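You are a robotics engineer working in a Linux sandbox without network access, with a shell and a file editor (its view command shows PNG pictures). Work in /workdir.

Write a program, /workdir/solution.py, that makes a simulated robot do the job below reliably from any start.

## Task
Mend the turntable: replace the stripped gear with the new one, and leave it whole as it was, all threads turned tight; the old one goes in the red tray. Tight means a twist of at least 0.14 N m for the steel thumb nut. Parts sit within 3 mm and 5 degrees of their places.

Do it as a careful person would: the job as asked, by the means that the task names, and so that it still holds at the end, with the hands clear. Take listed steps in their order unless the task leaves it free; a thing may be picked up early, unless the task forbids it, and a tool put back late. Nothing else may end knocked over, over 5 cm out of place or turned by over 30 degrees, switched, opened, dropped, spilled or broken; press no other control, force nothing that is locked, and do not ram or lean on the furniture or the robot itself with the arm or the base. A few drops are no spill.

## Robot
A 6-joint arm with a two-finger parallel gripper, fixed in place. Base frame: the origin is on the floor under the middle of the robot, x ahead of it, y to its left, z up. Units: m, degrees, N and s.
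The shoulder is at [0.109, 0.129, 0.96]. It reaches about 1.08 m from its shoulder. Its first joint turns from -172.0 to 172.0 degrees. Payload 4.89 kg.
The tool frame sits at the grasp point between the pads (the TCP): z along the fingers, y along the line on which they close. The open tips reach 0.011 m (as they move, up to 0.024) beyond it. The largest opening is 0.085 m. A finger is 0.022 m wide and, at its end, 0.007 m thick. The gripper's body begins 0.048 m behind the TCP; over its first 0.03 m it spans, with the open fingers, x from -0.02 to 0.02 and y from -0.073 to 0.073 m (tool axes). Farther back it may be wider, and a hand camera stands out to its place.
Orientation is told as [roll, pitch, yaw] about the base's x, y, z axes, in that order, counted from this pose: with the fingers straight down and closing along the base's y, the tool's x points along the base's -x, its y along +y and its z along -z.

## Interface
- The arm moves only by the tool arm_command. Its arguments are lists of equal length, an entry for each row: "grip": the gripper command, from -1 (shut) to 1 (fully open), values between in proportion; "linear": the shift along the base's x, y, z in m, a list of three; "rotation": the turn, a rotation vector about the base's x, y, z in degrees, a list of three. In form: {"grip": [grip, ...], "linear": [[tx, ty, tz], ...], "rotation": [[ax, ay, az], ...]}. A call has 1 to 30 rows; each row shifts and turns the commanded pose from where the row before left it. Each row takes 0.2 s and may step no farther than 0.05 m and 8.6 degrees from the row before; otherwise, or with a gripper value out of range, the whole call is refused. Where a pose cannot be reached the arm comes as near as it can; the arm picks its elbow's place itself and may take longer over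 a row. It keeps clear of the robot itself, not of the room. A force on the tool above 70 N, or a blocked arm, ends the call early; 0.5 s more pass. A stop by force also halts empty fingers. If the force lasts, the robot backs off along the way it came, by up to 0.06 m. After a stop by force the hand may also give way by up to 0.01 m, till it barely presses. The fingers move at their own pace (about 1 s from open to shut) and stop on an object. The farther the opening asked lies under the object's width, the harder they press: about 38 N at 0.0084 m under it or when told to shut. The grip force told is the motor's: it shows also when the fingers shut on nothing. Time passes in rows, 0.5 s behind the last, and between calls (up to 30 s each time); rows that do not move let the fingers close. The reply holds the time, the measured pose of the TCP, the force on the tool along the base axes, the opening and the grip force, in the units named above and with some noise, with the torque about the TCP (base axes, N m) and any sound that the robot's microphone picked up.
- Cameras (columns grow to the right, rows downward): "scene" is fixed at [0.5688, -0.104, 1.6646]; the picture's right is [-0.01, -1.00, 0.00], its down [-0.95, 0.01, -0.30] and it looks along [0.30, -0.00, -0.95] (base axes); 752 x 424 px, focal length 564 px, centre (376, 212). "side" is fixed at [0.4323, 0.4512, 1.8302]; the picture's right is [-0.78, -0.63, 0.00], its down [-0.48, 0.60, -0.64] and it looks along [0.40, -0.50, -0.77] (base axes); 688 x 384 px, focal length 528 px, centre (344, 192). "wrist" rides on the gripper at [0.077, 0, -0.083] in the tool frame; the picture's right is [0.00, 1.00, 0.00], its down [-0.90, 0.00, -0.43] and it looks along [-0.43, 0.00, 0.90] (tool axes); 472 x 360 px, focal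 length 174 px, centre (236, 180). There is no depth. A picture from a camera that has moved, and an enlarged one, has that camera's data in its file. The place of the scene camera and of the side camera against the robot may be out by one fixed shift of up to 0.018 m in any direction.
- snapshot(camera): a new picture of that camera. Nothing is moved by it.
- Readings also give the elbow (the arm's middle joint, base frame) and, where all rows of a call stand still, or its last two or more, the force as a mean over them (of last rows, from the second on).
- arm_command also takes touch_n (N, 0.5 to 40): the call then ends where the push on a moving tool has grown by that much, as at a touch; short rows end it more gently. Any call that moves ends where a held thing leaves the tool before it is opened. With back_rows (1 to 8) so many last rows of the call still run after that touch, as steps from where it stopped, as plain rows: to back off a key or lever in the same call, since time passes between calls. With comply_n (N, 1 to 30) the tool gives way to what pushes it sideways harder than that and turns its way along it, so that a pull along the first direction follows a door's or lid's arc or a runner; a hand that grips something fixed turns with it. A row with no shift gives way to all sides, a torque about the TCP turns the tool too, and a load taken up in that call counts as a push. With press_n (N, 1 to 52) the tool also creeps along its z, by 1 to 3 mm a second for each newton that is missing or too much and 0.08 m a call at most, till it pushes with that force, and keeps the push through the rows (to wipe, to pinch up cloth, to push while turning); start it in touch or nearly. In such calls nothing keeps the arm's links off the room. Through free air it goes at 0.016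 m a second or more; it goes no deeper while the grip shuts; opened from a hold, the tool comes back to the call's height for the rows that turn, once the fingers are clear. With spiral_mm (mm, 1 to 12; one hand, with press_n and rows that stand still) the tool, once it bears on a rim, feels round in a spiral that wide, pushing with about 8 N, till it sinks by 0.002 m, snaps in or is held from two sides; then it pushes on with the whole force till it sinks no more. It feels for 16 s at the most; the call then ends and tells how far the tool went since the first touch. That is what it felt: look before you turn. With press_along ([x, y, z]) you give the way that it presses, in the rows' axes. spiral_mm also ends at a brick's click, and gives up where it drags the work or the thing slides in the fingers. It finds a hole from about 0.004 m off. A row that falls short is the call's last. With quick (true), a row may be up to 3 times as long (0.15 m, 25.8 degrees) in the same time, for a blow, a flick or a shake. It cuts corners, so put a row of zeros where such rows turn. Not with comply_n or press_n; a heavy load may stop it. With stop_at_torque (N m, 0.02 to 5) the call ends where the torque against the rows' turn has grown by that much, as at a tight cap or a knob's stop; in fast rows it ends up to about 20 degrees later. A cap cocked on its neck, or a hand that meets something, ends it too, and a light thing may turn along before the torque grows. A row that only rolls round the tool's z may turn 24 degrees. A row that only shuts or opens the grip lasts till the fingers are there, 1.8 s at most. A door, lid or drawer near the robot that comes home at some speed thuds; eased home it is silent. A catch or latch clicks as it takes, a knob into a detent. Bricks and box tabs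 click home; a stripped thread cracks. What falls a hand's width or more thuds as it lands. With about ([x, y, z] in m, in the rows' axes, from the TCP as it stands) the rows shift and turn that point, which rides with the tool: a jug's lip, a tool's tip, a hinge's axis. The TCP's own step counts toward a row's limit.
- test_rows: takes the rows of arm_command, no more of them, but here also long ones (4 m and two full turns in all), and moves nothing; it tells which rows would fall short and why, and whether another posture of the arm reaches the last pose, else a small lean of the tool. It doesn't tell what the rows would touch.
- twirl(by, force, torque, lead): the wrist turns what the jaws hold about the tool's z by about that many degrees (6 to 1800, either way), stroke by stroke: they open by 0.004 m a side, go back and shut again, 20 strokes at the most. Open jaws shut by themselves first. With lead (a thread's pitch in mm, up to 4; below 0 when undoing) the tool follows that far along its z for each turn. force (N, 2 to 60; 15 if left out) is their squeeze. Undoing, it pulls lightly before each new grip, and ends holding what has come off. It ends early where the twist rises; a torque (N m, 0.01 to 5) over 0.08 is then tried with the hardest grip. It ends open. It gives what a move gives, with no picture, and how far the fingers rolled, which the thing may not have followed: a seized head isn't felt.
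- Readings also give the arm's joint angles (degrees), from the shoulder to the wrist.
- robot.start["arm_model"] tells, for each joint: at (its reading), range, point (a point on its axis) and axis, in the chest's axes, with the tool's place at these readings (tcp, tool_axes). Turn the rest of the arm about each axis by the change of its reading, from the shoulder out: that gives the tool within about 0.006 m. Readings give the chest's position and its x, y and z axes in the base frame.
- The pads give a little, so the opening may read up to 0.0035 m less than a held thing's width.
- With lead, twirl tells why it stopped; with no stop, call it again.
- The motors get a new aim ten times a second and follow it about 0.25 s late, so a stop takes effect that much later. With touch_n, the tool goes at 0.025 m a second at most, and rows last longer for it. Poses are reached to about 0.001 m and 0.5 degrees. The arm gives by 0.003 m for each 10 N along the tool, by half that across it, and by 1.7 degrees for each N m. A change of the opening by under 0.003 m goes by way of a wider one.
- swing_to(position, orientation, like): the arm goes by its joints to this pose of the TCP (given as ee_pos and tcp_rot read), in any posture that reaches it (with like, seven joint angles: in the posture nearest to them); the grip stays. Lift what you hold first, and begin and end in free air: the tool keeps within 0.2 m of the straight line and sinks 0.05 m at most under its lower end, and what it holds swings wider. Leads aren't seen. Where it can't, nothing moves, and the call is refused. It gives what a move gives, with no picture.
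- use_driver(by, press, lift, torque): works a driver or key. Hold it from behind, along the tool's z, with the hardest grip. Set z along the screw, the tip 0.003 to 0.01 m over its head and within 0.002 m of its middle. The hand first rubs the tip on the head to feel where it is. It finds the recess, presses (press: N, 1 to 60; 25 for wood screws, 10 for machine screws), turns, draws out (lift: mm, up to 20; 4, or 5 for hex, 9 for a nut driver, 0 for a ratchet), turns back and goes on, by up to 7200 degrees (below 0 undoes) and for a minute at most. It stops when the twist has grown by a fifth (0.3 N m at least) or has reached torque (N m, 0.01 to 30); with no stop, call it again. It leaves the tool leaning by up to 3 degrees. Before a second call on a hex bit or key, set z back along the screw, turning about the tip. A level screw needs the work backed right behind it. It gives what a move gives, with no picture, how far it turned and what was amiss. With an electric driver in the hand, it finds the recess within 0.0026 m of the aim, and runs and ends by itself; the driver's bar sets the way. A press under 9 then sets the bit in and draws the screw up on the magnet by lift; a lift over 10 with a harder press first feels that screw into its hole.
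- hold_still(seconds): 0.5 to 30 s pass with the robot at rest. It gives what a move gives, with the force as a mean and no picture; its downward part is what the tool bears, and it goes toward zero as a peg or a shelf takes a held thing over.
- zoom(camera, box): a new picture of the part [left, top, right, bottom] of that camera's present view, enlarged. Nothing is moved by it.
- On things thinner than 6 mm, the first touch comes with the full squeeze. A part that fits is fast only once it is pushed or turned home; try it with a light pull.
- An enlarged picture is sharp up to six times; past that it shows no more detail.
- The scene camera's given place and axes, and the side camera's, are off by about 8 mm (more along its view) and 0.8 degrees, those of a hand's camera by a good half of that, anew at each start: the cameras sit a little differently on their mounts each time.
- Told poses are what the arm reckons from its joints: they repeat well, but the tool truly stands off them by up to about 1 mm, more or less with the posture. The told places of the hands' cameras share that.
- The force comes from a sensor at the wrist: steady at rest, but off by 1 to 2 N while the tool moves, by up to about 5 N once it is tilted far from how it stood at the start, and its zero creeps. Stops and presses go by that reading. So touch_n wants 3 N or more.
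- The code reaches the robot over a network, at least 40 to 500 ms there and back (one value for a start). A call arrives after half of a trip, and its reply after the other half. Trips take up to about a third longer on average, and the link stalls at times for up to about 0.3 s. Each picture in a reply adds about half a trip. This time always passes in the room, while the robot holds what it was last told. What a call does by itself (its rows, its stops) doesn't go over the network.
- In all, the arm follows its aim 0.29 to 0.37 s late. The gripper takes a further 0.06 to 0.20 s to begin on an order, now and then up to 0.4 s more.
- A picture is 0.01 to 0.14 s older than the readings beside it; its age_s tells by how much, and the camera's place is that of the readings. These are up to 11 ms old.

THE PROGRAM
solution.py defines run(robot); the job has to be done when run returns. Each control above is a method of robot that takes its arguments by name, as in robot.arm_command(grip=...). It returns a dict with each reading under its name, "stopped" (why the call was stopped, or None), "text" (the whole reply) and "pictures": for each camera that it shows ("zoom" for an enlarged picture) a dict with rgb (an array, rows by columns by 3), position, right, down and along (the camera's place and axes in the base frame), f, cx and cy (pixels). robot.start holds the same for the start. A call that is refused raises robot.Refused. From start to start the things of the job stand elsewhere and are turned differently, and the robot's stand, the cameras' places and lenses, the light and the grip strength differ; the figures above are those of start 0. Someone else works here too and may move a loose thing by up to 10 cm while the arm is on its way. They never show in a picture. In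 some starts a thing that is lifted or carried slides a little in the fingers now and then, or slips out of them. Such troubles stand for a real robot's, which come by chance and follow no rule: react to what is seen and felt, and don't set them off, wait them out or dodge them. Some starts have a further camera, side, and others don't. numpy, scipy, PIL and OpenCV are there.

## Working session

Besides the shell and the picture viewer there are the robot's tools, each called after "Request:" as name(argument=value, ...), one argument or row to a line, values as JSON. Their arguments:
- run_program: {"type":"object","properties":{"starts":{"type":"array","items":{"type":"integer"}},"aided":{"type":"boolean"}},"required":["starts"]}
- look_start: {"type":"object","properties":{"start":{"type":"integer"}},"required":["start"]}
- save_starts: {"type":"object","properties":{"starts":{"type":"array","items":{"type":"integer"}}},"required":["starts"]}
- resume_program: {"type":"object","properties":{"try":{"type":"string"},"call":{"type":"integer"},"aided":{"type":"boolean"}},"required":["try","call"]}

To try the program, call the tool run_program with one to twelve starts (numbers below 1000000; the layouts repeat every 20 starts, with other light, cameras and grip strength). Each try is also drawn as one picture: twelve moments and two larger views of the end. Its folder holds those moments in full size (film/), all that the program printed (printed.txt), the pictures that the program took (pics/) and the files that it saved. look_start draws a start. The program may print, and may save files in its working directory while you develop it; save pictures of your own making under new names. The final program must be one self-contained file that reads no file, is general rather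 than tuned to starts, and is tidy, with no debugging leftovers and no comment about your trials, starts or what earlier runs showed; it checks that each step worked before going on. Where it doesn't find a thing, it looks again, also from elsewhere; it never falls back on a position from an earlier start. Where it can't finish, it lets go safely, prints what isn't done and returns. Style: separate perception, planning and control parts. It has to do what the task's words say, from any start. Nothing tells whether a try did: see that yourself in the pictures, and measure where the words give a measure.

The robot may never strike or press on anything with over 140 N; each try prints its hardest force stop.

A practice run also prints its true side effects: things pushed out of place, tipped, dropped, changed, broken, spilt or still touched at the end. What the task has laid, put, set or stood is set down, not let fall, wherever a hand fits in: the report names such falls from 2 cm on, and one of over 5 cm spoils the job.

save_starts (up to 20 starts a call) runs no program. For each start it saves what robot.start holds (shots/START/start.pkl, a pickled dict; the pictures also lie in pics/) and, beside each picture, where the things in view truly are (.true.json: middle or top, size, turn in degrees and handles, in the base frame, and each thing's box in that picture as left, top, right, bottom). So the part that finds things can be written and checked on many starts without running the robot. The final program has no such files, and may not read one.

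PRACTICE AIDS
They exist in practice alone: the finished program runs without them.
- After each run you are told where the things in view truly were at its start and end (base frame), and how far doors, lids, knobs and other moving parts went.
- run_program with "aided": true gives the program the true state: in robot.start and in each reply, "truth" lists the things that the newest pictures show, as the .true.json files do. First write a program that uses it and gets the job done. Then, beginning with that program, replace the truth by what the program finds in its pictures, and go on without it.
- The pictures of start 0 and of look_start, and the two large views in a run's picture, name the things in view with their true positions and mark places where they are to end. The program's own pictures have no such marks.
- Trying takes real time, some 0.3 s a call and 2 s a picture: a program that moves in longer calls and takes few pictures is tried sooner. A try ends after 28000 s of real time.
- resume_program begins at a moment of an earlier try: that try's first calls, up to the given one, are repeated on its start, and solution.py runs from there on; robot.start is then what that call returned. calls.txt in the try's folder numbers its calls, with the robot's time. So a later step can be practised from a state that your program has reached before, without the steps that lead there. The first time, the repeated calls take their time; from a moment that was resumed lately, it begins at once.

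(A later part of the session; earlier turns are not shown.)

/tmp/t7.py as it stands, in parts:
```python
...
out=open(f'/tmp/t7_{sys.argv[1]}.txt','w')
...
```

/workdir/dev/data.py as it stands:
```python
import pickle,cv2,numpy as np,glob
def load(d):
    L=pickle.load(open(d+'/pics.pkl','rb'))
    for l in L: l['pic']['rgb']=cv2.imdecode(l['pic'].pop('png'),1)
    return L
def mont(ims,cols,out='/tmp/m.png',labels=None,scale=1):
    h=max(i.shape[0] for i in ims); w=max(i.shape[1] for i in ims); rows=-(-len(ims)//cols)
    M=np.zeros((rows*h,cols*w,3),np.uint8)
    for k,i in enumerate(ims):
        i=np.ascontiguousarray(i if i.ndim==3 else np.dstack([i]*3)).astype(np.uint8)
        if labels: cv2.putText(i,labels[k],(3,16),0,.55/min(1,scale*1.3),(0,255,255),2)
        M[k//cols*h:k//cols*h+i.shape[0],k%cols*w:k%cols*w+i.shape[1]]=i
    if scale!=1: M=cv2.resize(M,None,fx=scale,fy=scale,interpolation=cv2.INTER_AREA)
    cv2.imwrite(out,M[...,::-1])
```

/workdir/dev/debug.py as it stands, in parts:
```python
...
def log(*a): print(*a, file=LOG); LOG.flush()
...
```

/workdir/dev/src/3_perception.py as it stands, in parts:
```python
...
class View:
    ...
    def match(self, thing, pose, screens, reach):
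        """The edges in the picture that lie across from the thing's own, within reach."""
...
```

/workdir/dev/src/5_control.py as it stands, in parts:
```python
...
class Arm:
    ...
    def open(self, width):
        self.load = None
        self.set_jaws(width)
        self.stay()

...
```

```bash
cd /workdir; grep -n "== fitting the new gear" runs/016_start68/log.txt; awk '/== fitting the new gear/{f=1} f{print}' runs/016_start68/log.txt | cut -c1-230 | head -48
```

```text
289:== fitting the new gear 560.6 # 251
== fitting the new gear 560.6 # 251
  pick new gear [ 908.5 -378.7  782.4] yaw -195 lean 5 -> [790.5 -94.3 794.4] yaw -105 lean 5
      # 252 565.0 10 d[163.3 -23.3   0. ] r[ -0.1  -5.1 -29.7] [0.9083, -0.3786, 0.8654] [-0.1, 5.0, 165.0] F [-0.1, 0.3, -0.9] w 0.0255  
  look[51] new gear share 0.65 n 116 shift [-2.4  1.2 -0. ] spin 0.0 | true-est [-0.2 -0.1  0.7] yaw -0.0 tilt 0/0
      # 254 567.2 1 d[-2.4  1.1 -0.1] r[0. 0. 0.] [0.9054, -0.3779, 0.8651] [-0.2, 5.0, 165.0] F [0.0, 1.4, -0.2] w 0.0255  
      # 255 571.6 17 d[  0.    0.  -82.9] r[0. 0. 0.] [0.9055, -0.3781, 0.7825] [-0.1, 5.0, 165.0] F [-0.1, 0.6, -0.4] w 0.0255 {'touch_n': 6} 
  look[52] new gear share 0.55 n 116 shift [-0.2 -0.9  0. ] spin 0.0 | true-est [-0.   0.7  0.7] yaw -0.0 tilt 0/0
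      # 257 573.9 1 d[-0.1 -0.7  0. ] r[0. 0. 0.] [0.9055, -0.3781, 0.7826] [-0.1, 5.0, 165.0] F [-0.1, 0.3, -0.4] w 0.0255  
      # 258 575.9 1 d[0. 0. 0.] r[0. 0. 0.] [0.9055, -0.3789, 0.7828] [-0.1, 5.0, 165.0] F [0.1, 0.8, -0.2] w 0.0119  ['mean force: [0.08, 0.6, -0.16]']
      # 259 578.4 7 d[ 0.   0.  34.6] r[0. 0. 0.] [0.9057, -0.3788, 0.8177] [-0.1, 5.1, 165.0] F [0.7, 0.6, -1.2] w 0.0113 {'touch_n': 7} 
      # 260 582.5 15 d[-115.4  284.    27.6] r[ 1.3  0.8 89.9] [0.7907, -0.0944, 0.8444] [0.3, 5.0, -105.3] F [2.3, -1.1, -2.3] w 0.0081  
  look[53] turntable share 0.77 n 194 shift [-0.1  0.2  0. ] spin 0.1 | true-est [-0.7  0.3 -0.3] yaw -0.1 tilt 0/0
      # 262 585.2 1 d[-0.2  0.2  0.1] r[0.  0.  0.2] [0.7912, -0.0946, 0.8446] [-0.1, 5.0, -105.1] F [2.7, -0.1, -0.7] w 0.0081  
  grip[54] new gear SLID share 0.14 across 2.9 d [ 0.8 -0.5  4.6] 2.3 | true-est [  6.4  14.2 -34.1] yaw 0.0 tilt 25/0
  SETBACK it has slid in the fingers 585.2 # 263
      # 264 588.6 3 d[ 0.  0. 12.] r[0. 0. 0.] [0.7898, -0.0945, 0.8565] [0.1, 5.0, -104.9] F [-0.5, 0.8, -1.0] w 0.0081 {'touch_n': 7} 
      # 265 591.7 10 d[ 59.9 172.7 -39.9] r[0.  0.1 0. ] [0.8496, 0.0785, 0.8169] [0.2, 5.0, -104.9] F [-0.2, 0.1, -0.2] w 0.0081  
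  grip[55] new gear SLID share 0.21 across 3.2 d [-4.6 -0.4 -0.7] 4.2 | true-est [ -4.  -16.9 -25.4] yaw -0.0 tilt 53/0
      # 267 593.8 1 d[0.1 0.  0. ] r[0. 0. 0.] [0.8496, 0.0784, 0.8169] [0.1, 5.1, -104.9] F [-0.1, 0.0, -0.5] w 0.0081  
      # 268 595.2 6 d[  0.   0. -26.] r[0. 0. 0.] [0.8506, 0.0786, 0.8164] [0.1, 5.1, -104.9] F [0.2, 0.5, -0.9] w 0.0081 {'touch_n': 5} ["stopped in row 3: the force on the tool changed by as much as was asked; the commanded pose
  set_down 33.6
  SETBACK something is in its way 595.2 # 268
      # 269 598.3 3 d[ 0.   0.  10.4] r[0. 0. 0.] [0.8504, 0.0787, 0.8269] [0.1, 5.1, -104.9] F [-0.4, 0.6, -2.5] w 0.0081 {'touch_n': 7} 
      # 270 601.8 12 d[-170.3  179.8  -10. ] r[0. 0. 0.] [0.6801, 0.2582, 0.8169] [-0.2, 5.0, -104.9] F [0.3, 0.6, -0.9] w 0.0081  
  grip[56] new gear SLID share 0.16 across 1.1 d [ 0.8 -0.5  1.2] 1.6 | true-est [ -5.4 -19.6 -21.4] yaw -0.0 tilt 63/0
      # 272 603.7 1 d[0. 0. 0.] r[ 0.   0.  -0.1] [0.6804, 0.258, 0.8168] [-0.3, 5.1, -104.9] F [-0.3, 0.8, -0.8] w 0.0081  
      # 273 605.4 6 d[  0.   0. -26.] r[0. 0. 0.] [0.6798, 0.2581, 0.8098] [-0.3, 5.1, -104.9] F [-0.2, 0.1, -0.7] w 0.0081 {'touch_n': 5} ["stopped in row 4: the force on the tool changed by as much as was asked; the commanded po
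  set_down 27.0
  SETBACK something is in its way 605.4 # 273
      # 274 608.4 4 d[ 0.  0. 17.] r[0. 0. 0.] [0.6801, 0.2582, 0.8276] [-0.2, 5.1, -104.9] F [-0.9, 0.4, -0.9] w 0.0081 {'touch_n': 7} 
      # 275 615.5 30 d[ 177.9 -569.2  -10.2] r[-0.1 -0.1  0. ] [0.857, -0.3116, 0.8203] [-0.1, 5.1, -104.8] F [-2.3, 1.3, 5.6] w 0.0084  
      # 276 617.4 2 d[ 12.7 -40.6   0. ] r[0. 0. 0.] [0.8701, -0.3516, 0.8176] [0.0, 5.1, -104.9] F [-0.8, 1.8, 2.3] w 0.0081  
  grip[57] new gear SLID share 0.16 across 1.4 d [ 2.3 -0.4 -1.2] 4.4 | true-est [  5.5  24.2 -25.1] yaw 0.0 tilt 50/0
      # 278 619.6 1 d[0.2 0.1 0. ] r[0. 0. 0.] [0.8708, -0.352, 0.8178] [0.0, 4.9, -104.9] F [-1.5, 0.9, 0.5] w 0.0081  
      # 279 621.1 6 d[  0.    0.  -26.9] r[0. 0. 0.] [0.8708, -0.3517, 0.8172] [0.1, 4.8, -104.9] F [0.3, 1.0, -1.7] w 0.0081 {'touch_n': 5} ["stopped in row 3: the force on the tool changed by as much as was asked; the commanded 
  set_down 34.4
  SETBACK something is in its way 621.1 # 279
      # 280 624.0 6 d[  0.    0.  -26.4] r[0. 0. 0.] [0.8707, -0.3517, 0.8129] [0.0, 4.8, -104.9] F [-1.0, 0.4, -0.4] w 0.0081 {'touch_n': 5} ["stopped in row 4: the force on the tool changed by as much as was asked; the commanded
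  set_down 30.1
      # 281 625.8 1 d[0. 0. 0.] r[0. 0. 0.] [0.8708, -0.3518, 0.8133] [0.1, 4.8, -104.9] F [-0.6, 0.7, 0.1] w 0.0255  ['mean force: [-0.55, 0.76, -0.04]']
      # 282 631.6 23 d[-386.9  170.4  197.7] r[ -6.3  -3.2 104.7] [0.4836, -0.1811, 1.0108] [-0.1, -0.2, -0.1] F [0.2, 0.3, -0.7] w 0.0255  
== end 631.6 162.638903099
```

```bash
cd /workdir; grep -n "SETBACK" runs/016_start72/log.txt | head; tail -42 runs/016_start72/log.txt | cut -c1-210; cat runs/016_start72/printed.txt | tail -5 | cut -c1-300
```

```text
378:  SETBACK it slipped out of the fingers 717.2 # 326
      # 300 664.6 1 d[0. 0. 0.] r[0. 0. 0.] [0.6496, -0.2808, 0.7746] [0.0, 0.0, -89.9] F [0.2, 0.0, -0.3] w 0.0348  ['mean force: [0.15, -0.01, -0.16]']
      # 301 667.3 7 d[ 0.   0.  33.8] r[0. 0. 0.] [0.6496, -0.2807, 0.8083] [0.0, 0.0, -89.9] F [-0.1, 0.2, -1.3] w 0.0348 {'touch_n': 7} 
      # 302 670.1 8 d[ 90.2 124.6  28.1] r[0.  0.  0.1] [0.7397, -0.1564, 0.8363] [0.0, 0.0, -89.9] F [0.1, -0.2, -0.8] w 0.0348  
  look[65] turntable share 0.65 n 493 shift [-0.2 -0.7 -0. ] spin -0.0 | true-est [0.5 0.8 0.1] yaw -0.0 tilt 0/0
      # 304 672.4 1 d[-0.2 -0.6  0. ] r[0. 0. 0.] [0.7396, -0.1569, 0.8365] [0.0, 0.0, -89.9] F [0.5, -0.3, -0.8] w 0.0348  
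  grip[66] brass gear ok share 0.54 across 0.7 d [ 0.9  0.1 -1.8] 1.9 | true-est [ 0.4 -0.4  0.7] yaw -0.0 tilt 0/0
      # 306 674.4 1 d[0. 0. 0.] r[0. 0. 0.] [0.7396, -0.1568, 0.8365] [0.0, 0.0, -89.9] F [0.5, -0.4, -0.7] w 0.0348  ['mean force: [0.49, -0.27, -0.69]']
      # 307 675.9 2 d[ 0.  0. -9.] r[0. 0. 0.] [0.7399, -0.157, 0.8278] [0.1, 0.0, -89.9] F [0.4, -0.2, -0.9] w 0.0348 {'touch_n': 6} 
      # 308 680.3 19 d[  0.   0. -37.] r[0. 0. 0.] [0.7396, -0.156, 0.7972] [0.0, 0.1, -89.9] F [0.5, 0.6, -1.3] w 0.0348 {'touch_n': 5} ["stopped in row 18: the force on the tool changed by as much as was aske
      # 309 686.7 3 d[0. 0. 0.] r[0. 0. 0.] [0.7396, -0.1551, 0.7954] [0.3, -0.6, -90.0] F [-0.1, -0.4, -0.6] w 0.0348 {'press_n': 8, 'spiral_mm': 3, 'press_along': [0, 0, -1]} ['mean force: [-0.6, 1.38, 6.81]'
      # 310 688.0 1 d[-0.1 -1.6  0. ] r[0.6 0.3 0.1] [0.7397, -0.1559, 0.7955] [-0.1, 0.0, -90.0] F [0.7, 0.7, 0.2] w 0.0348  
  insert True [ 0.2  0.8 -0.1]
      # 311 689.6 1 d[0. 0. 0.] r[0. 0. 0.] [0.7394, -0.157, 0.7954] [-0.1, 0.0, -90.0] F [0.3, -0.2, 0.2] w 0.0488  ['mean force: [0.36, 0.24, -0.2]']
  enter brass gear [ 739.5 -156.4  760.9] tilt 0 yaw -270 mounted
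      # 312 691.1 2 d[ 0.   0.  69.5] r[0. 0. 0.] [0.7393, -0.1567, 0.8647] [0.0, 0.0, -90.0] F [-0.3, -0.3, -0.7] w 0.0488  
      # 313 693.0 3 d[0.1 0.  0.1] r[0. 0. 0.] [0.7393, -0.1567, 0.8644] [-0.1, 0.0, -90.0] F [0.0, -0.1, -0.9] w 0.0488  
  look[67] turntable share 0.60 n 606 shift [0.  0.9 0. ] spin -0.0 | true-est [ 0.5 -0.1  0.1] yaw 0.0 tilt 0/0
  look[68] brass gear share 0.51 n 88 shift [ 0.3 -0.3 -0. ] spin -0.0 | true-est [ 0.2 -0.2  0.6] yaw 0.0 tilt 0/0
== fitting the bearing plate 693.0 # 315
  pick bearing plate [ 620.  -131.   761.5] yaw -90 lean 0 -> [ 739.5 -130.4  803.5] yaw -90 lean 0
      # 316 698.1 8 d[-119.5   25.7    0. ] r[ 0.   0.  -0.1] [0.6206, -0.1309, 0.8648] [-0.1, 0.0, -90.0] F [0.3, 0.1, -0.1] w 0.0707  
  look[69] bearing plate share 0.92 n 358 shift [ 0.   0.1 -0. ] spin -0.0 | true-est [-0.  -0.1  0.1] yaw 0.0 tilt 0/0
      # 318 700.5 1 d[-0.2  0.   0. ] r[0. 0. 0.] [0.6205, -0.1309, 0.8648] [-0.1, 0.0, -90.0] F [0.1, -0.2, -0.1] w 0.0707  
      # 319 705.8 21 d[   0.     0.  -103.3] r[0. 0. 0.] [0.6202, -0.1309, 0.7618] [-0.1, 0.0, -90.0] F [0.5, -0.1, -0.1] w 0.0707 {'touch_n': 6} 
  look[70] bearing plate share 0.90 n 307 shift [0.1 0.  0. ] spin 0.0 | true-est [-0.2 -0.1  0.1] yaw -0.0 tilt 0/0
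      # 321 707.9 1 d[ 0.1  0.1 -0.1] r[0. 0. 0.] [0.6202, -0.1309, 0.7619] [-0.1, 0.0, -90.0] F [0.1, -0.2, -0.1] w 0.0707  
      # 322 710.4 1 d[0. 0. 0.] r[0. 0. 0.] [0.6202, -0.1309, 0.762] [-0.2, 0.0, -90.0] F [-0.3, 0.2, -0.2] w 0.056  ['mean force: [-0.04, -0.04, 0.28]']
      # 323 713.0 7 d[ 0.   0.  34.5] r[0. 0. 0.] [0.62, -0.1303, 0.7957] [-0.1, 0.0, -90.0] F [0.1, 0.1, -2.2] w 0.056 {'touch_n': 7} 
      # 324 714.7 3 d[44.4  0.3  8.1] r[ 0.  -0.1  0. ] [0.6649, -0.1301, 0.8048] [0.1, 0.0, -90.0] F [0.2, -0.1, 0.0] w 0.0488  
  look[71] turntable share 0.50 n 423 shift [ 1.6 -0.3  0. ] spin 0.1 | true-est [-1.1  0.2  0.1] yaw -0.1 tilt 0/0
      # 326 717.2 3 d[ 0.   0.  10.7] r[0. 0. 0.] [0.6642, -0.13, 0.8037] [0.1, 0.0, -90.0] F [0.1, -0.3, -0.2] w 0.0 {'touch_n': 7} ['stopped in row 1: the held thing left the tool; the commanded pose is now t
  SETBACK it slipped out of the fingers 717.2 # 326
      # 327 721.5 14 d[-0.4  0.3 71.2] r[-0.1  0.  90.1] [0.6643, -0.1297, 0.8751] [0.1, -0.1, 0.3] F [0.1, 0.1, -0.7] w 0.008  
      # 329 728.2 24 d[0. 0. 0.] r[   0.1    0.  -180.1] [0.6638, -0.1296, 0.8751] [-0.1, -0.2, 180.0] F [0.2, 0.1, -0.4] w 0.008  
      # 331 732.8 13 d[0. 0. 0.] r[ 0.  0. 90.] [0.6638, -0.1298, 0.875] [0.0, -0.1, -89.8] F [0.2, -0.3, -0.3] w 0.008  
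  search[74] bearing plate 5s 
      [ 659.2 -131.1  740.5] tilt 0 yaw -270 share 0.82 n 389 | true-est [-0.2  0.1 -0.5] yaw -0.1 tilt 0/0 
      [ 659.3 -152.1  740.7] tilt 0 yaw -90 share 0.53 n 378 | true-est [-0.2 21.1 -0.7] yaw 179.8 tilt 0/0
  enter bearing plate [ 659.2 -131.1  740.5] tilt 0 yaw -270 
      # 333 744.9 1 d[0. 0. 0.] r[0. 0. 0.] [0.6638, -0.1298, 0.875] [0.0, -0.1, -89.9] F [-0.1, -0.2, -0.2] w 0.022  ['mean force: [-0.04, -0.37, -0.39]']
      # 334 751.0 23 d[-275.2 -352.   192.3] r[ 0.  0. 90.] [0.3886, -0.4817, 1.0677] [0.1, 0.1, -0.1] F [0.4, -0.3, 0.1] w 0.022  
== end 751.0 166.308195809
fitting the bearing plate: it slipped out of the fingers; trying again
Stopped: the bearing plate lies where the hand cannot take it. Not done: fitting the bearing plate; fitting the thumb nut at the deck; fitting the thumb nut at the motor; fitting the motor; fitting the index disc; fitting the deck; checking the tray.
```

```bash
cd /workdir; cat dev/lib.py; cat /tmp/t7.py; python - <<'E'
import re,glob,collections
# width variation while holding
for f in sorted(glob.glob('/workdir/runs/01[56]_*/log.txt')):
    part=None; ws=[]; out=[]
    for l in open(f):
        m=re.match(r'  pick (.*?) \[',l)
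        if m: part=m[1]; ws=[]; state=0; continue
        m=re.match(r'      # (\d+) [\d.]+ (\d+) d\[(.*?)\] r\[(.*?)\].* w ([\d.]+)',l)
        if m and part and 'nut' not in part:
            w=float(m[5])*1e3; still=m[2]=='1' and 'mean force' in l
            if state==0 and still: state=1; ws=[w]
            elif state==1:
                if still and w>ws[0]+5: 
                    if max(ws)-min(ws)>0.45: out.append((part,ws))
                    state=2
                else: ws.append(round(w,1))
    print(f[-17:-8],out)
E
```

```text
import sys,glob,pickle,time; sys.path.insert(0,'/workdir/dev')
from data import mont
import data,os
def load(d):
    L=data.load(d); sh=pickle.load(open('/tmp/shifts.pkl','rb')).get(d,0) if os.path.exists('/tmp/shifts.pkl') else 0
    for l in L: l['z0']=L[-1].get('z0',.74); l['shift']=sh
    return L
for _f in sorted(glob.glob('/workdir/dev/src/*.py')): exec(compile(open(_f).read(),_f,'exec'))
np.set_printoptions(precision=2,suppress=True,linewidth=190)
NAME={'deck':(DECK,'turntable deck'),'disc':(DISC,'blue index disc'),'motor':(MOTOR,'turntable motor'),'nutA':(NUTS[0],'steel thumb nut'),'nutB':(NUTS[1],'steel thumb nut'),
 'plate':(PLATE,'aluminium bearing plate'),'brass':(BRASS_GEAR,'brass step gear'),'black':(BLACK_GEAR,'black step gear'),'old':(OLD_GEAR,'stripped gear'),'new':(NEW_GEAR,'new gear'),
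 'base':(BASE,'turntable base'),'rest':(REST,'wooden motor rest'),'tray':(TRAY,'red tray')}
def tool_of(l):
    c=told_camera(l['pic']); return Pose(l['pos'],c.axes@CAMERA_MOUNT.axes.T)
def tpose(l,t): return Pose.upright(np.r_[t['centre'][:2],t['foot_top_z'][0]-.74+l['z0']]+l.get('shift',0),t['yaw']+180)
def truth(l,key,near=None):
    th,n=NAME[key]; c=[t for t in l['truth'] if t['name']==n and 'centre' in t]
    if not c: return None,None
    if near is None: near=l['centre'] if l['centre'] is not None else l['pos']
    t=min(c,key=lambda t:apart(t['centre'],near))
    return tpose(l,t),t
def view_of(l,mount): 
    T=tool_of(l); return View(l['pic'],T@mount,[(hand(l['w']),T)])
def draw(view,items,scale=2,screens=()):
    im=cv2.resize(view.rgb,None,fx=scale,fy=scale,interpolation=cv2.INTER_CUBIC)
    for shape,pose,col in items:
        _,px,n=view.trace(shape,pose,[*view.screens,*screens])
        for p,m in zip((px+.5)*scale-.5,n):
            t=np.array([-m[1],m[0]])*2.5; cv2.line(im,tuple(np.rint((p-t)*8).astype(int)),tuple(np.rint((p+t)*8).astype(int)),col,1,cv2.LINE_AA,3)
    return im
def cal(L,z=.821):
    C=[l for l in L if l['tag']=='calib']; mount=CAMERA_MOUNT
    X=np.r_[C[0]['centre'][:2],z]; q=np.r_[np.zeros(6),X]
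    def M(q): return CAMERA_MOUNT@Pose(q[:3],Rotation.from_rotvec(q[3:6]).as_matrix())
    for half in (.012,.002):
        obs=[]
        for l in C:
            v=view_of(l,mount); g=slide(MOTOR_CAP,Pose(q[6:]),grid(half,.001),[v],.001)[1]; s=fit(MOTOR_CAP,g,[v],slack=ON_A_LEVEL,reach=.002)
            obs.append((l,v.project(s.pose.at),v.pixel_size(s.pose.at),s.share))
        def res(q): return np.concatenate([(view_of(l,M(q)).project(q[6:])-uv)*sc*1e4 for l,uv,sc,_ in obs]+[q[:3]/.005,q[3:6]/.008,[(q[8]-z)/.0001]])
        r=least_squares(res,q,x_scale=1e-3,loss='soft_l1',f_scale=2); q=r.x; mount=M(q)
    return mount,q,np.sqrt(np.mean(r.fun[:-7]**2))/10,[o[3] for o in obs]
def mount_of(d):
    m=pickle.load(open('/tmp/mounts.pkl','rb'))[d]; return Pose(m[0],m[1])
BYNAME={n:th for th,n in NAME.values()}
def others(l,t):
    out=[]
    for o in l['truth']:
        if o is not t and 'centre' in o and o['name'] in BYNAME and o.get('tilt',0)<6:
            out.append((BYNAME[o['name']].shape,tpose(l,o)))
    return out
def cases(keys,tags,dirs):
    for d in dirs:
        L=load(d); m=mount_of(d)
        for l in L:
            w=l['tag'].split(); key=w[-1]; tag=' '.join(w[:-1])
            if w[0]=='seated' and 'base' in keys: key='base'; tag='seated'
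            if key in keys and tag in tags:
                P,t=truth(l,key)
                if t is None or t['tilt']>1: continue
                yield d,l,key,view_of(l,m),P,t,others(l,t)
D13=sorted(glob.glob('runs/013_*')); D14=sorted(glob.glob('runs/014_*'))
exec(open('/workdir/dev/lib.py').read())
out=open(f'/tmp/t7_{sys.argv[1]}.txt','w')
for d in D14[int(sys.argv[1])::2]:
    L=load(d); m=mount_of(d); k=0
    while k<len(L)-5:
        if not(L[k]['tag'].startswith('wide') and L[k+3]['tag'].startswith('close')): k+=1; continue
        W,C=L[k:k+3],L[k+3:k+6]; k+=6; key=W[0]['tag'].split()[-1]; th=NAME[key][0]
        P,t=truth(C[0],key)
        if t is None: continue
        seen={}
        for l in L[:k]:
            for o in l['truth']:
                if 'centre' in o and o['name'] in BYNAME and (l in W or l in C or o['name'] in('turntable base','red tray','wooden motor rest')) if False else 'centre' in o and o['name'] in BYNAME and (any(l is x for x in W+C) or o['name'] in('turntable base','red tray','wooden motor rest')):
                    seen[o['name'],tuple(np.round(np.array(o['centre'][:2])/.02)) if 'nut' in o['name'] else 0]=o
        bench=Bench(tpose(C[0],seen['turntable base',0])); bench.mounted=[]; nuts=[n for n in NUTS if n is not th]
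        for (n,_),o in seen.items():
            if n==t['name'] and apart(o['centre'],t['centre'])<.005: continue
            if o.get('tilt',0)>6: continue
            if 'nut' in n:
                if nuts: bench.poses[nuts.pop()]=tpose(C[0],o)
            else: bench.poses[BYNAME[n]]=tpose(C[0],o)
        known=bench.solids(th); true=np.array(t['centre'])+C[0]['shift']+UP*(C[0]['z0']-.74)
        err=lambda s: s.pose.out(th.shape.middle)-true
        t0=time.time(); views=[view_of(l,m).overlook(known) for l in W]
        S=search(th,views,bench.patches(th,W[0]['centre'],SEARCH_RADIUS),th.tilts,known,tries=24)
        S=distinct(th,[s for s in S if s.share>.6*th.least_share and bench.has_room_for(th,s.pose)])[:3]
        hit=[i for i,s in enumerate(S) if apart(err(s),(0,0))<.02]; t1=time.time()
        guess=S[hit[0]].pose if hit else P
        views=[view_of(l,m) for l in C]
        R=[fit(th,guess,views,known),*search(th,views,bench.patches(th,guess.out(th.shape.middle),0.,.024),th.tilts,known)]
        R=[s for s in R if bench.has_room_for(th,s.pose)]; b=best_of(R) if R else None
        print(d[-7:],k,key,f"true tilt {t['tilt']} z {(true[2]-.74)*1e3:.0f} off {apart(true,W[0]['centre'])*1e3:.0f} | wide hit {hit[:1]} {[round(float(s.share),2) for s in S]} {t1-t0:.0f}s | close",b and f"share {b.share:.2f} err {err(b)*1e3} tilt {b.pose.tilt:.0f}",file=out,flush=True)
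5_start60 []
5_start61 []
6_start62 []
6_start63 []
6_start64 []
6_start65 []
6_start66 []
6_start67 []
6_start68 [('new gear', [11.9, 11.3, 8.1, 8.1, 8.1, 8.1, 8.1, 8.1, 8.1, 8.1, 8.1, 8.1, 8.1, 8.4, 8.1, 8.1, 8.1, 8.1])]
6_start69 []
6_start70 []
6_start71 []
6_start72 []
6_start73 []
```

```bash
cd /workdir; python - <<'E'
import re,glob,collections
for f in sorted(glob.glob('/workdir/runs/01[56]_*/log.txt')):
    part=None; out=[]; ws=[]
    for l in open(f):
        m=re.match(r'  pick (.*?) \[',l)
        if m:
            if part and 'nut' in part and ws: out.append((min(ws),max(ws)))
            part=m[1]; ws=[]; continue
        m=re.match(r'      # (\d+) [\d.]+ (\d+) d\[(.*?)\] r\[(.*?)\].* w ([\d.]+)',l)
        if m and part and 'nut' in part:
            w=float(m[5])*1e3
            if w<27: ws.append(round(w,1))
    print(f[-17:-8],out)
E
cat dev/ed.py; cat dev/aided_drop.py | head -150
```

```text
5_start60 [(21.8, 22.1), (21.8, 22.1), (21.8, 22.1), (21.8, 22.1)]
5_start61 [(21.6, 22.1), (21.6, 21.6)]
6_start62 []
6_start63 [(21.6, 22.0), (21.6, 22.0), (21.6, 22.0), (21.6, 22.0)]
6_start64 [(21.6, 21.9), (21.6, 21.9), (21.6, 21.9), (21.6, 21.9)]
6_start65 [(21.5, 21.8), (21.5, 21.8), (21.5, 21.8), (21.5, 21.8)]
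6_start66 []
6_start67 [(21.7, 22.0), (22.0, 22.0), (21.7, 22.0), (21.7, 22.0)]
6_start68 [(21.5, 22.0), (21.5, 22.0)]
6_start69 [(21.7, 22.0), (21.7, 22.0), (21.7, 22.0), (21.7, 22.0)]
6_start70 [(21.6, 22.1), (21.6, 22.1), (21.6, 22.1), (21.6, 22.1)]
6_start71 []
6_start72 [(21.5, 22.0), (21.5, 22.0)]
6_start73 [(21.6, 22.1), (22.1, 22.1), (21.6, 22.1), (21.6, 22.1)]
def edit(name,*pairs):
    p='/workdir/dev/src/'+name if name[0].isdigit() else '/workdir/dev/'+name; s=open(p).read()
    for a,b in pairs:
        assert s.count(a)==1,(name,a,s.count(a)); s=s.replace(a,b)
    open(p,'w').write(s)
import math, pickle, time
import numpy as np, cv2
from scipy.spatial.transform import Rotation
from dataclasses import dataclass
UP=np.array([0,0,1.]); DOWN_POSE=np.diag([-1.,1,-1])
def tip_reach(w): return math.sqrt(0.0575**2-(w/2-0.0055)**2)-0.0326
def spin(yaw): return Rotation.from_euler('z',yaw,degrees=True)
def tool_turn(yaw,lean=0): return spin(yaw)*Rotation.from_euler('y',-lean,degrees=True)
def wrap(a): return (a+180)%360-180
@dataclass(frozen=True)
class Part:
    name:str; true:str; along:float; seat:float; height:float; grip:float; bite:float
DECK=Part('deck','turntable deck',.0374,.064,.014,.030,.0015)
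DISC=Part('disc','blue index disc',.0374,.056,.008,.049,.0012)
MOTOR=Part('motor','turntable motor',-.0496,.031,.050,.024,.029)
NUTA=Part('nutA','steel thumb nut',.0925,.050,.011,.022,.0015)
NUTB=Part('nutB','steel thumb nut',-.0925,.050,.011,.022,.0015)
PLATE=Part('plate','aluminium bearing plate',-.0005,.042,.008,.056,.0012)
BRASS=Part('brass','brass step gear',-.0256,.021,.019,.035,.010)
BLACK=Part('black','black step gear',.0034,.012,.028,.043,.010)
OLD=Part('old','stripped gear',.0374,.012,.062,.012,.016)
NEW=Part('new','new gear',.0374,.012,.062,.012,.016)
class Dropped(Exception): pass
class Trouble(Exception): pass
LOG=open('log.txt','w'); PICS=[]
def log(*a): print(*a,file=LOG); LOG.flush()
STD=('time','ee_pos','tcp_rot','ft_force','moment','gripper_width','gripper_force','joint angles','elbow','chest position','chest axes',"joints allow a turn about the tool's z of")
class Arm:
    def __init__(s,robot):
        s.robot=robot; s.state=robot.start; s.jaws=1.0; s.held=None; s.anchor()
    def anchor(s): s.aim,s.aim_rot,s.n=s.pos,s.rot,1
    @property
    def pos(s): return np.array(s.state['ee_pos'])
    @property
    def rot(s): return Rotation.from_euler('xyz',s.state['tcp_rot'],degrees=True)
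    @property
    def yaw(s): return s.aim_rot.as_euler('xyz',degrees=True)[2]
    def send(s,shift,turn,n,still=0,free=True,**o):
        f=np.arange(n+1)[:,None]/n
        lin=np.r_[np.diff(np.round(f*shift,4),axis=0),np.zeros((still,3))].round(4); rot=np.r_[np.diff(np.round(f*turn,1),axis=0),np.zeros((still,3))].round(1)
        for k in range(0,len(lin),30):
            L,R=lin[k:k+30],rot[k:k+30]; p0=s.aim
            s.state=r=s.robot.arm_command(grip=[s.jaws]*len(L),linear=L.tolist(),rotation=R.tolist(),**o)
            s.aim=p0+L.sum(0)
            for t in R: s.aim_rot=Rotation.from_rotvec(t,degrees=True)*s.aim_rot
            er=(s.rot*s.aim_rot.inv()).as_rotvec(degrees=True); e=s.pos-s.aim
            log('   t',r['time'],len(L),'d',np.round(L.sum(0)*1e3,1),'err',np.round(e*1e3,1),np.round(er,1),r['ee_pos'],r['tcp_rot'],'F',r['ft_force'],'Mz',r['moment'][2],'w',r['gripper_width'],o or '',[l for l in r['text'].split('\n') if l.split(':')[0] not in STD] or '')
            if r['stopped'] and 'touch_n' in o and not R.any():
                u=shift/np.linalg.norm(shift); s.aim=s.aim+u*(e@u); s.n=min(s.n,2)
            elif r['stopped'] or 'press_n' in o or np.linalg.norm(e)>.005: s.anchor()
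            elif free and np.linalg.norm(L.sum(0))>.008:
                s.n=min(s.n+1,4); s.aim=s.aim+e/s.n; s.aim_rot=Rotation.from_rotvec(er/s.n,degrees=True)*s.aim_rot
            if s.held is not None and r['gripper_width']<s.held-0.004: s.held=None; raise Dropped(r['stopped'])
            if r['stopped']: break
        return r['stopped']
    def move(s,pos=None,rot=None,step=.045,still=0,**o):
        d=np.zeros(3) if pos is None else pos-s.aim
        t=np.zeros(3) if rot is None else (rot*s.aim_rot.inv()).as_rotvec(degrees=True)
        if abs(s.state['joint angles'][-1]-t[2])>176:
            s.roll(-np.sign(t[2])*180); return s.move(pos,rot,step,still,**o)
        n=max(1,math.ceil(np.linalg.norm(d)/step),math.ceil(np.linalg.norm(t)/8.3))
        return s.send(d,t,n,still,**o)
    settle=move
    def roll(s,a,rise=0,**o): return s.send(UP*rise,UP*a,max(1,math.ceil(abs(a)/23.5)),**o)
    def open(s,w): s.held=None; s.jaws=min(1,w/.0425-1); s.move()
    def shut(s): s.jaws=-1; s.move(); return s.state['gripper_width']
    def weigh(s): s.move(still=2); return s.state['mean force'][2]
A=math.radians(25.5); CAM=np.column_stack([[0,1,0],[-math.cos(A),0,-math.sin(A)],[-math.sin(A),0,math.cos(A)]])
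class Job:
    def __init__(s,robot):
        s.robot=robot; s.arm=Arm(robot); s.T=robot.start['truth']; s.place={}; s.z0=.74; s.known={}
    def shot(s,tag,centre=None,half=.05):
        a=s.arm
        if centre is None: r=s.robot.snapshot(camera='wrist'); p=r['pictures']['wrist']
        else:
            R=a.rot.as_matrix()@DOWN_POSE; c=a.pos+R@[.077,0,-.083]; d=(centre-c)@(R@CAM)
            u,v=236+173.7*d[0]/d[2],180+173.7*d[1]/d[2]; h=int(min(236,max(40,173.7*half/d[2]))); k=int(h*360/472)
            u=int(np.clip(u,h,472-h)); v=int(np.clip(v,k,360-k))
            r=s.robot.zoom(camera='wrist',box=[u-h,v-k,u+h,v+k]); p=r['pictures']['zoom']
        s.T=r['truth']; q={k:v for k,v in p.items() if k!='rgb'}; q['png']=cv2.imencode('.png',p['rgb'])[1]
        PICS.append(dict(tag=tag,pic=q,pos=r.get('ee_pos',a.state['ee_pos']),rot=r.get('tcp_rot',a.state['tcp_rot']),fresh='ee_pos' in r,w=a.state['gripper_width'],truth=s.T,centre=centre,half=half,z0=s.z0,off=getattr(s,'off',None),time=r.get('time')))
        for t in s.T:
            if t['name'] in('new gear','red tray','turntable base','wooden motor rest') and ('top' in t)==(t['name']=='red tray') and not (t['name']=='new gear' and s.known.get('touched')):
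                v=np.array(t.get('centre',t.get('top')))
                if np.linalg.norm(s.known.setdefault(t['name'],v)-v)>.0015: log('MOVED',t['name'],np.round(v-s.known[t['name']],3),tag,a.state['time'],a.state['ee_pos']); s.known[t['name']]=v
    def true(s,name,near=None):
        c=[t for t in s.T if t['name']==name]
        if not c: return None
        return min(c,key=lambda t: 0 if near is None else np.linalg.norm(np.array(t.get('centre',t.get('top')))[:2]-near[:2]))
    def seat(s,p): return s.B+[0,p.along,p.seat]
    def travel(s,xy,rot,z):
        a=s.arm
        if a.pos[2]<z-.012: a.move(np.r_[a.aim[:2],z],step=.02 if a.held else .045)
        return a.move(np.r_[xy[:2],z],rot,step=.03 if a.held else .045)
    def hang(s,p,rot):
        d=rot.apply(-UP); c=-d[2]
        return UP*(p.bite+.011*(c+math.sqrt(max(0,1-c*c))))-d*(tip_reach(p.grip)-.011)
    def far(s,xy,always=False):
        r=math.hypot(xy[0]-.06,xy[1]); az=math.degrees(math.atan2(xy[1],xy[0]-.06))
        return tool_turn(az,float(np.clip((r-.89)*330,0,25)))
    def rel(s,p,tag):
        t=s.true(p.true,s.arm.pos)
        if t is None: log('  rel',p.name,tag,'unseen'); return None
        v=np.array(t['centre'])-UP*(p.height/2+.74-s.z0)+s.off-s.arm.pos
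        log('  rel',p.name,tag,np.round(v*1e3,1),t['yaw'],t['tilt'])
        return v,t['tilt']
    def grasp(s,p,foot,rot,loose):
        a=s.arm; s.off=s.hang(p,rot)
        for k in range(4):
            a.jaws=(p.grip+.014)/.0425-1
            s.travel(foot+s.off,rot,s.z0+.122)
            s.shot('base' if not loose else 'hover '+p.name,foot if loose else s.B+[0,p.along*.3+.02,.01],(.13 if p in(DECK,PLATE) else .06) if loose else .15)
            if loose:
                t=s.true(p.true,foot)
                if t is None: s.shot('search '+p.name); t=s.true(p.true,foot)
                if t is None: raise Trouble('lost '+p.name)
                if t['tilt']>8: raise Trouble(f'{p.name} lies {t}')
                new=np.r_[t['centre'][:2],foot[2]]
                if np.linalg.norm(new-foot)>.002:
                    print('ELSEWHERE',p.name,np.round(new-foot,3),t['yaw'],a.state['time']); foot=new; s.shot('search '+p.name)
                    if p is NEW: rot=s.far(foot); s.off=s.hang(p,rot)
                    if p in(DECK,PLATE): rot=spin(t['yaw'] if t['yaw']<0 else t['yaw']-180)
                    continue
            tcp=foot+s.off
            a.settle(tcp+UP*(p.height-p.bite+.006),rot)
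            if a.move(tcp,step=.005,touch_n=6): log('BUMP',p.name); continue
            pass
            s.shot('around '+p.name,foot+UP*p.height/2,.045); v=s.rel(p,'around')
            if v is None or np.linalg.norm(v[0][:2])>.003: log('GONE',p.name,a.state['time']); continue
            if p is NEW: s.known['touched']=1
            w=a.shut()
            if abs(w-p.grip)<.004: a.held=w; s.off=np.r_[s.off[:2],a.pos[2]-foot[2]]; return
            log('WIDTH',p.name,w); a.open(p.grip+.014)
        raise Trouble('no grasp '+p.name)
    def lift(s,p,clear):
        a=s.arm
        if a.move(np.r_[a.aim[:2],clear+s.off[2]],step=.008): log('LIFT stop',p.name)
    def carry(s,p,foot,rot,z):
        a=s.arm; s.travel(foot+s.off,rot,z+s.off[2])
        s.shot('held '+p.name,a.pos-s.off+UP*p.height/2,.045); v=s.rel(p,'held')
        if v is not None and (np.linalg.norm(v[0])>.0023 or v[1]>2): print('SLID',p.name,np.round(v[0]*1e3,1),v[1],a.state['time']); return False
        return True
    def put(s,p,foot,rot,above=.010):
        a=s.arm; a.settle(foot+s.off+UP*above,rot,step=.02)
        st=a.move(foot+s.off-UP*.006,step=.0015,touch_n=4); log('  put',p.name,round((a.pos-foot-s.off)[2]*1e3,1),st)
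        s.place[p]=np.r_[(a.pos-s.off)[:2],foot[2]]; a.open(p.grip+.014)
        a.move(np.r_[a.aim[:2],s.z0+.122]); s.shot('parked '+p.name,foot,.13 if p in(DECK,PLATE) else .06); log('  ',s.true(p.true,foot))
    def insert(s,p,foot,rot,entry):
        a=s.arm; tcp=foot+s.off
        a.settle(tcp+UP*(entry+.004),rot,step=.02)
```

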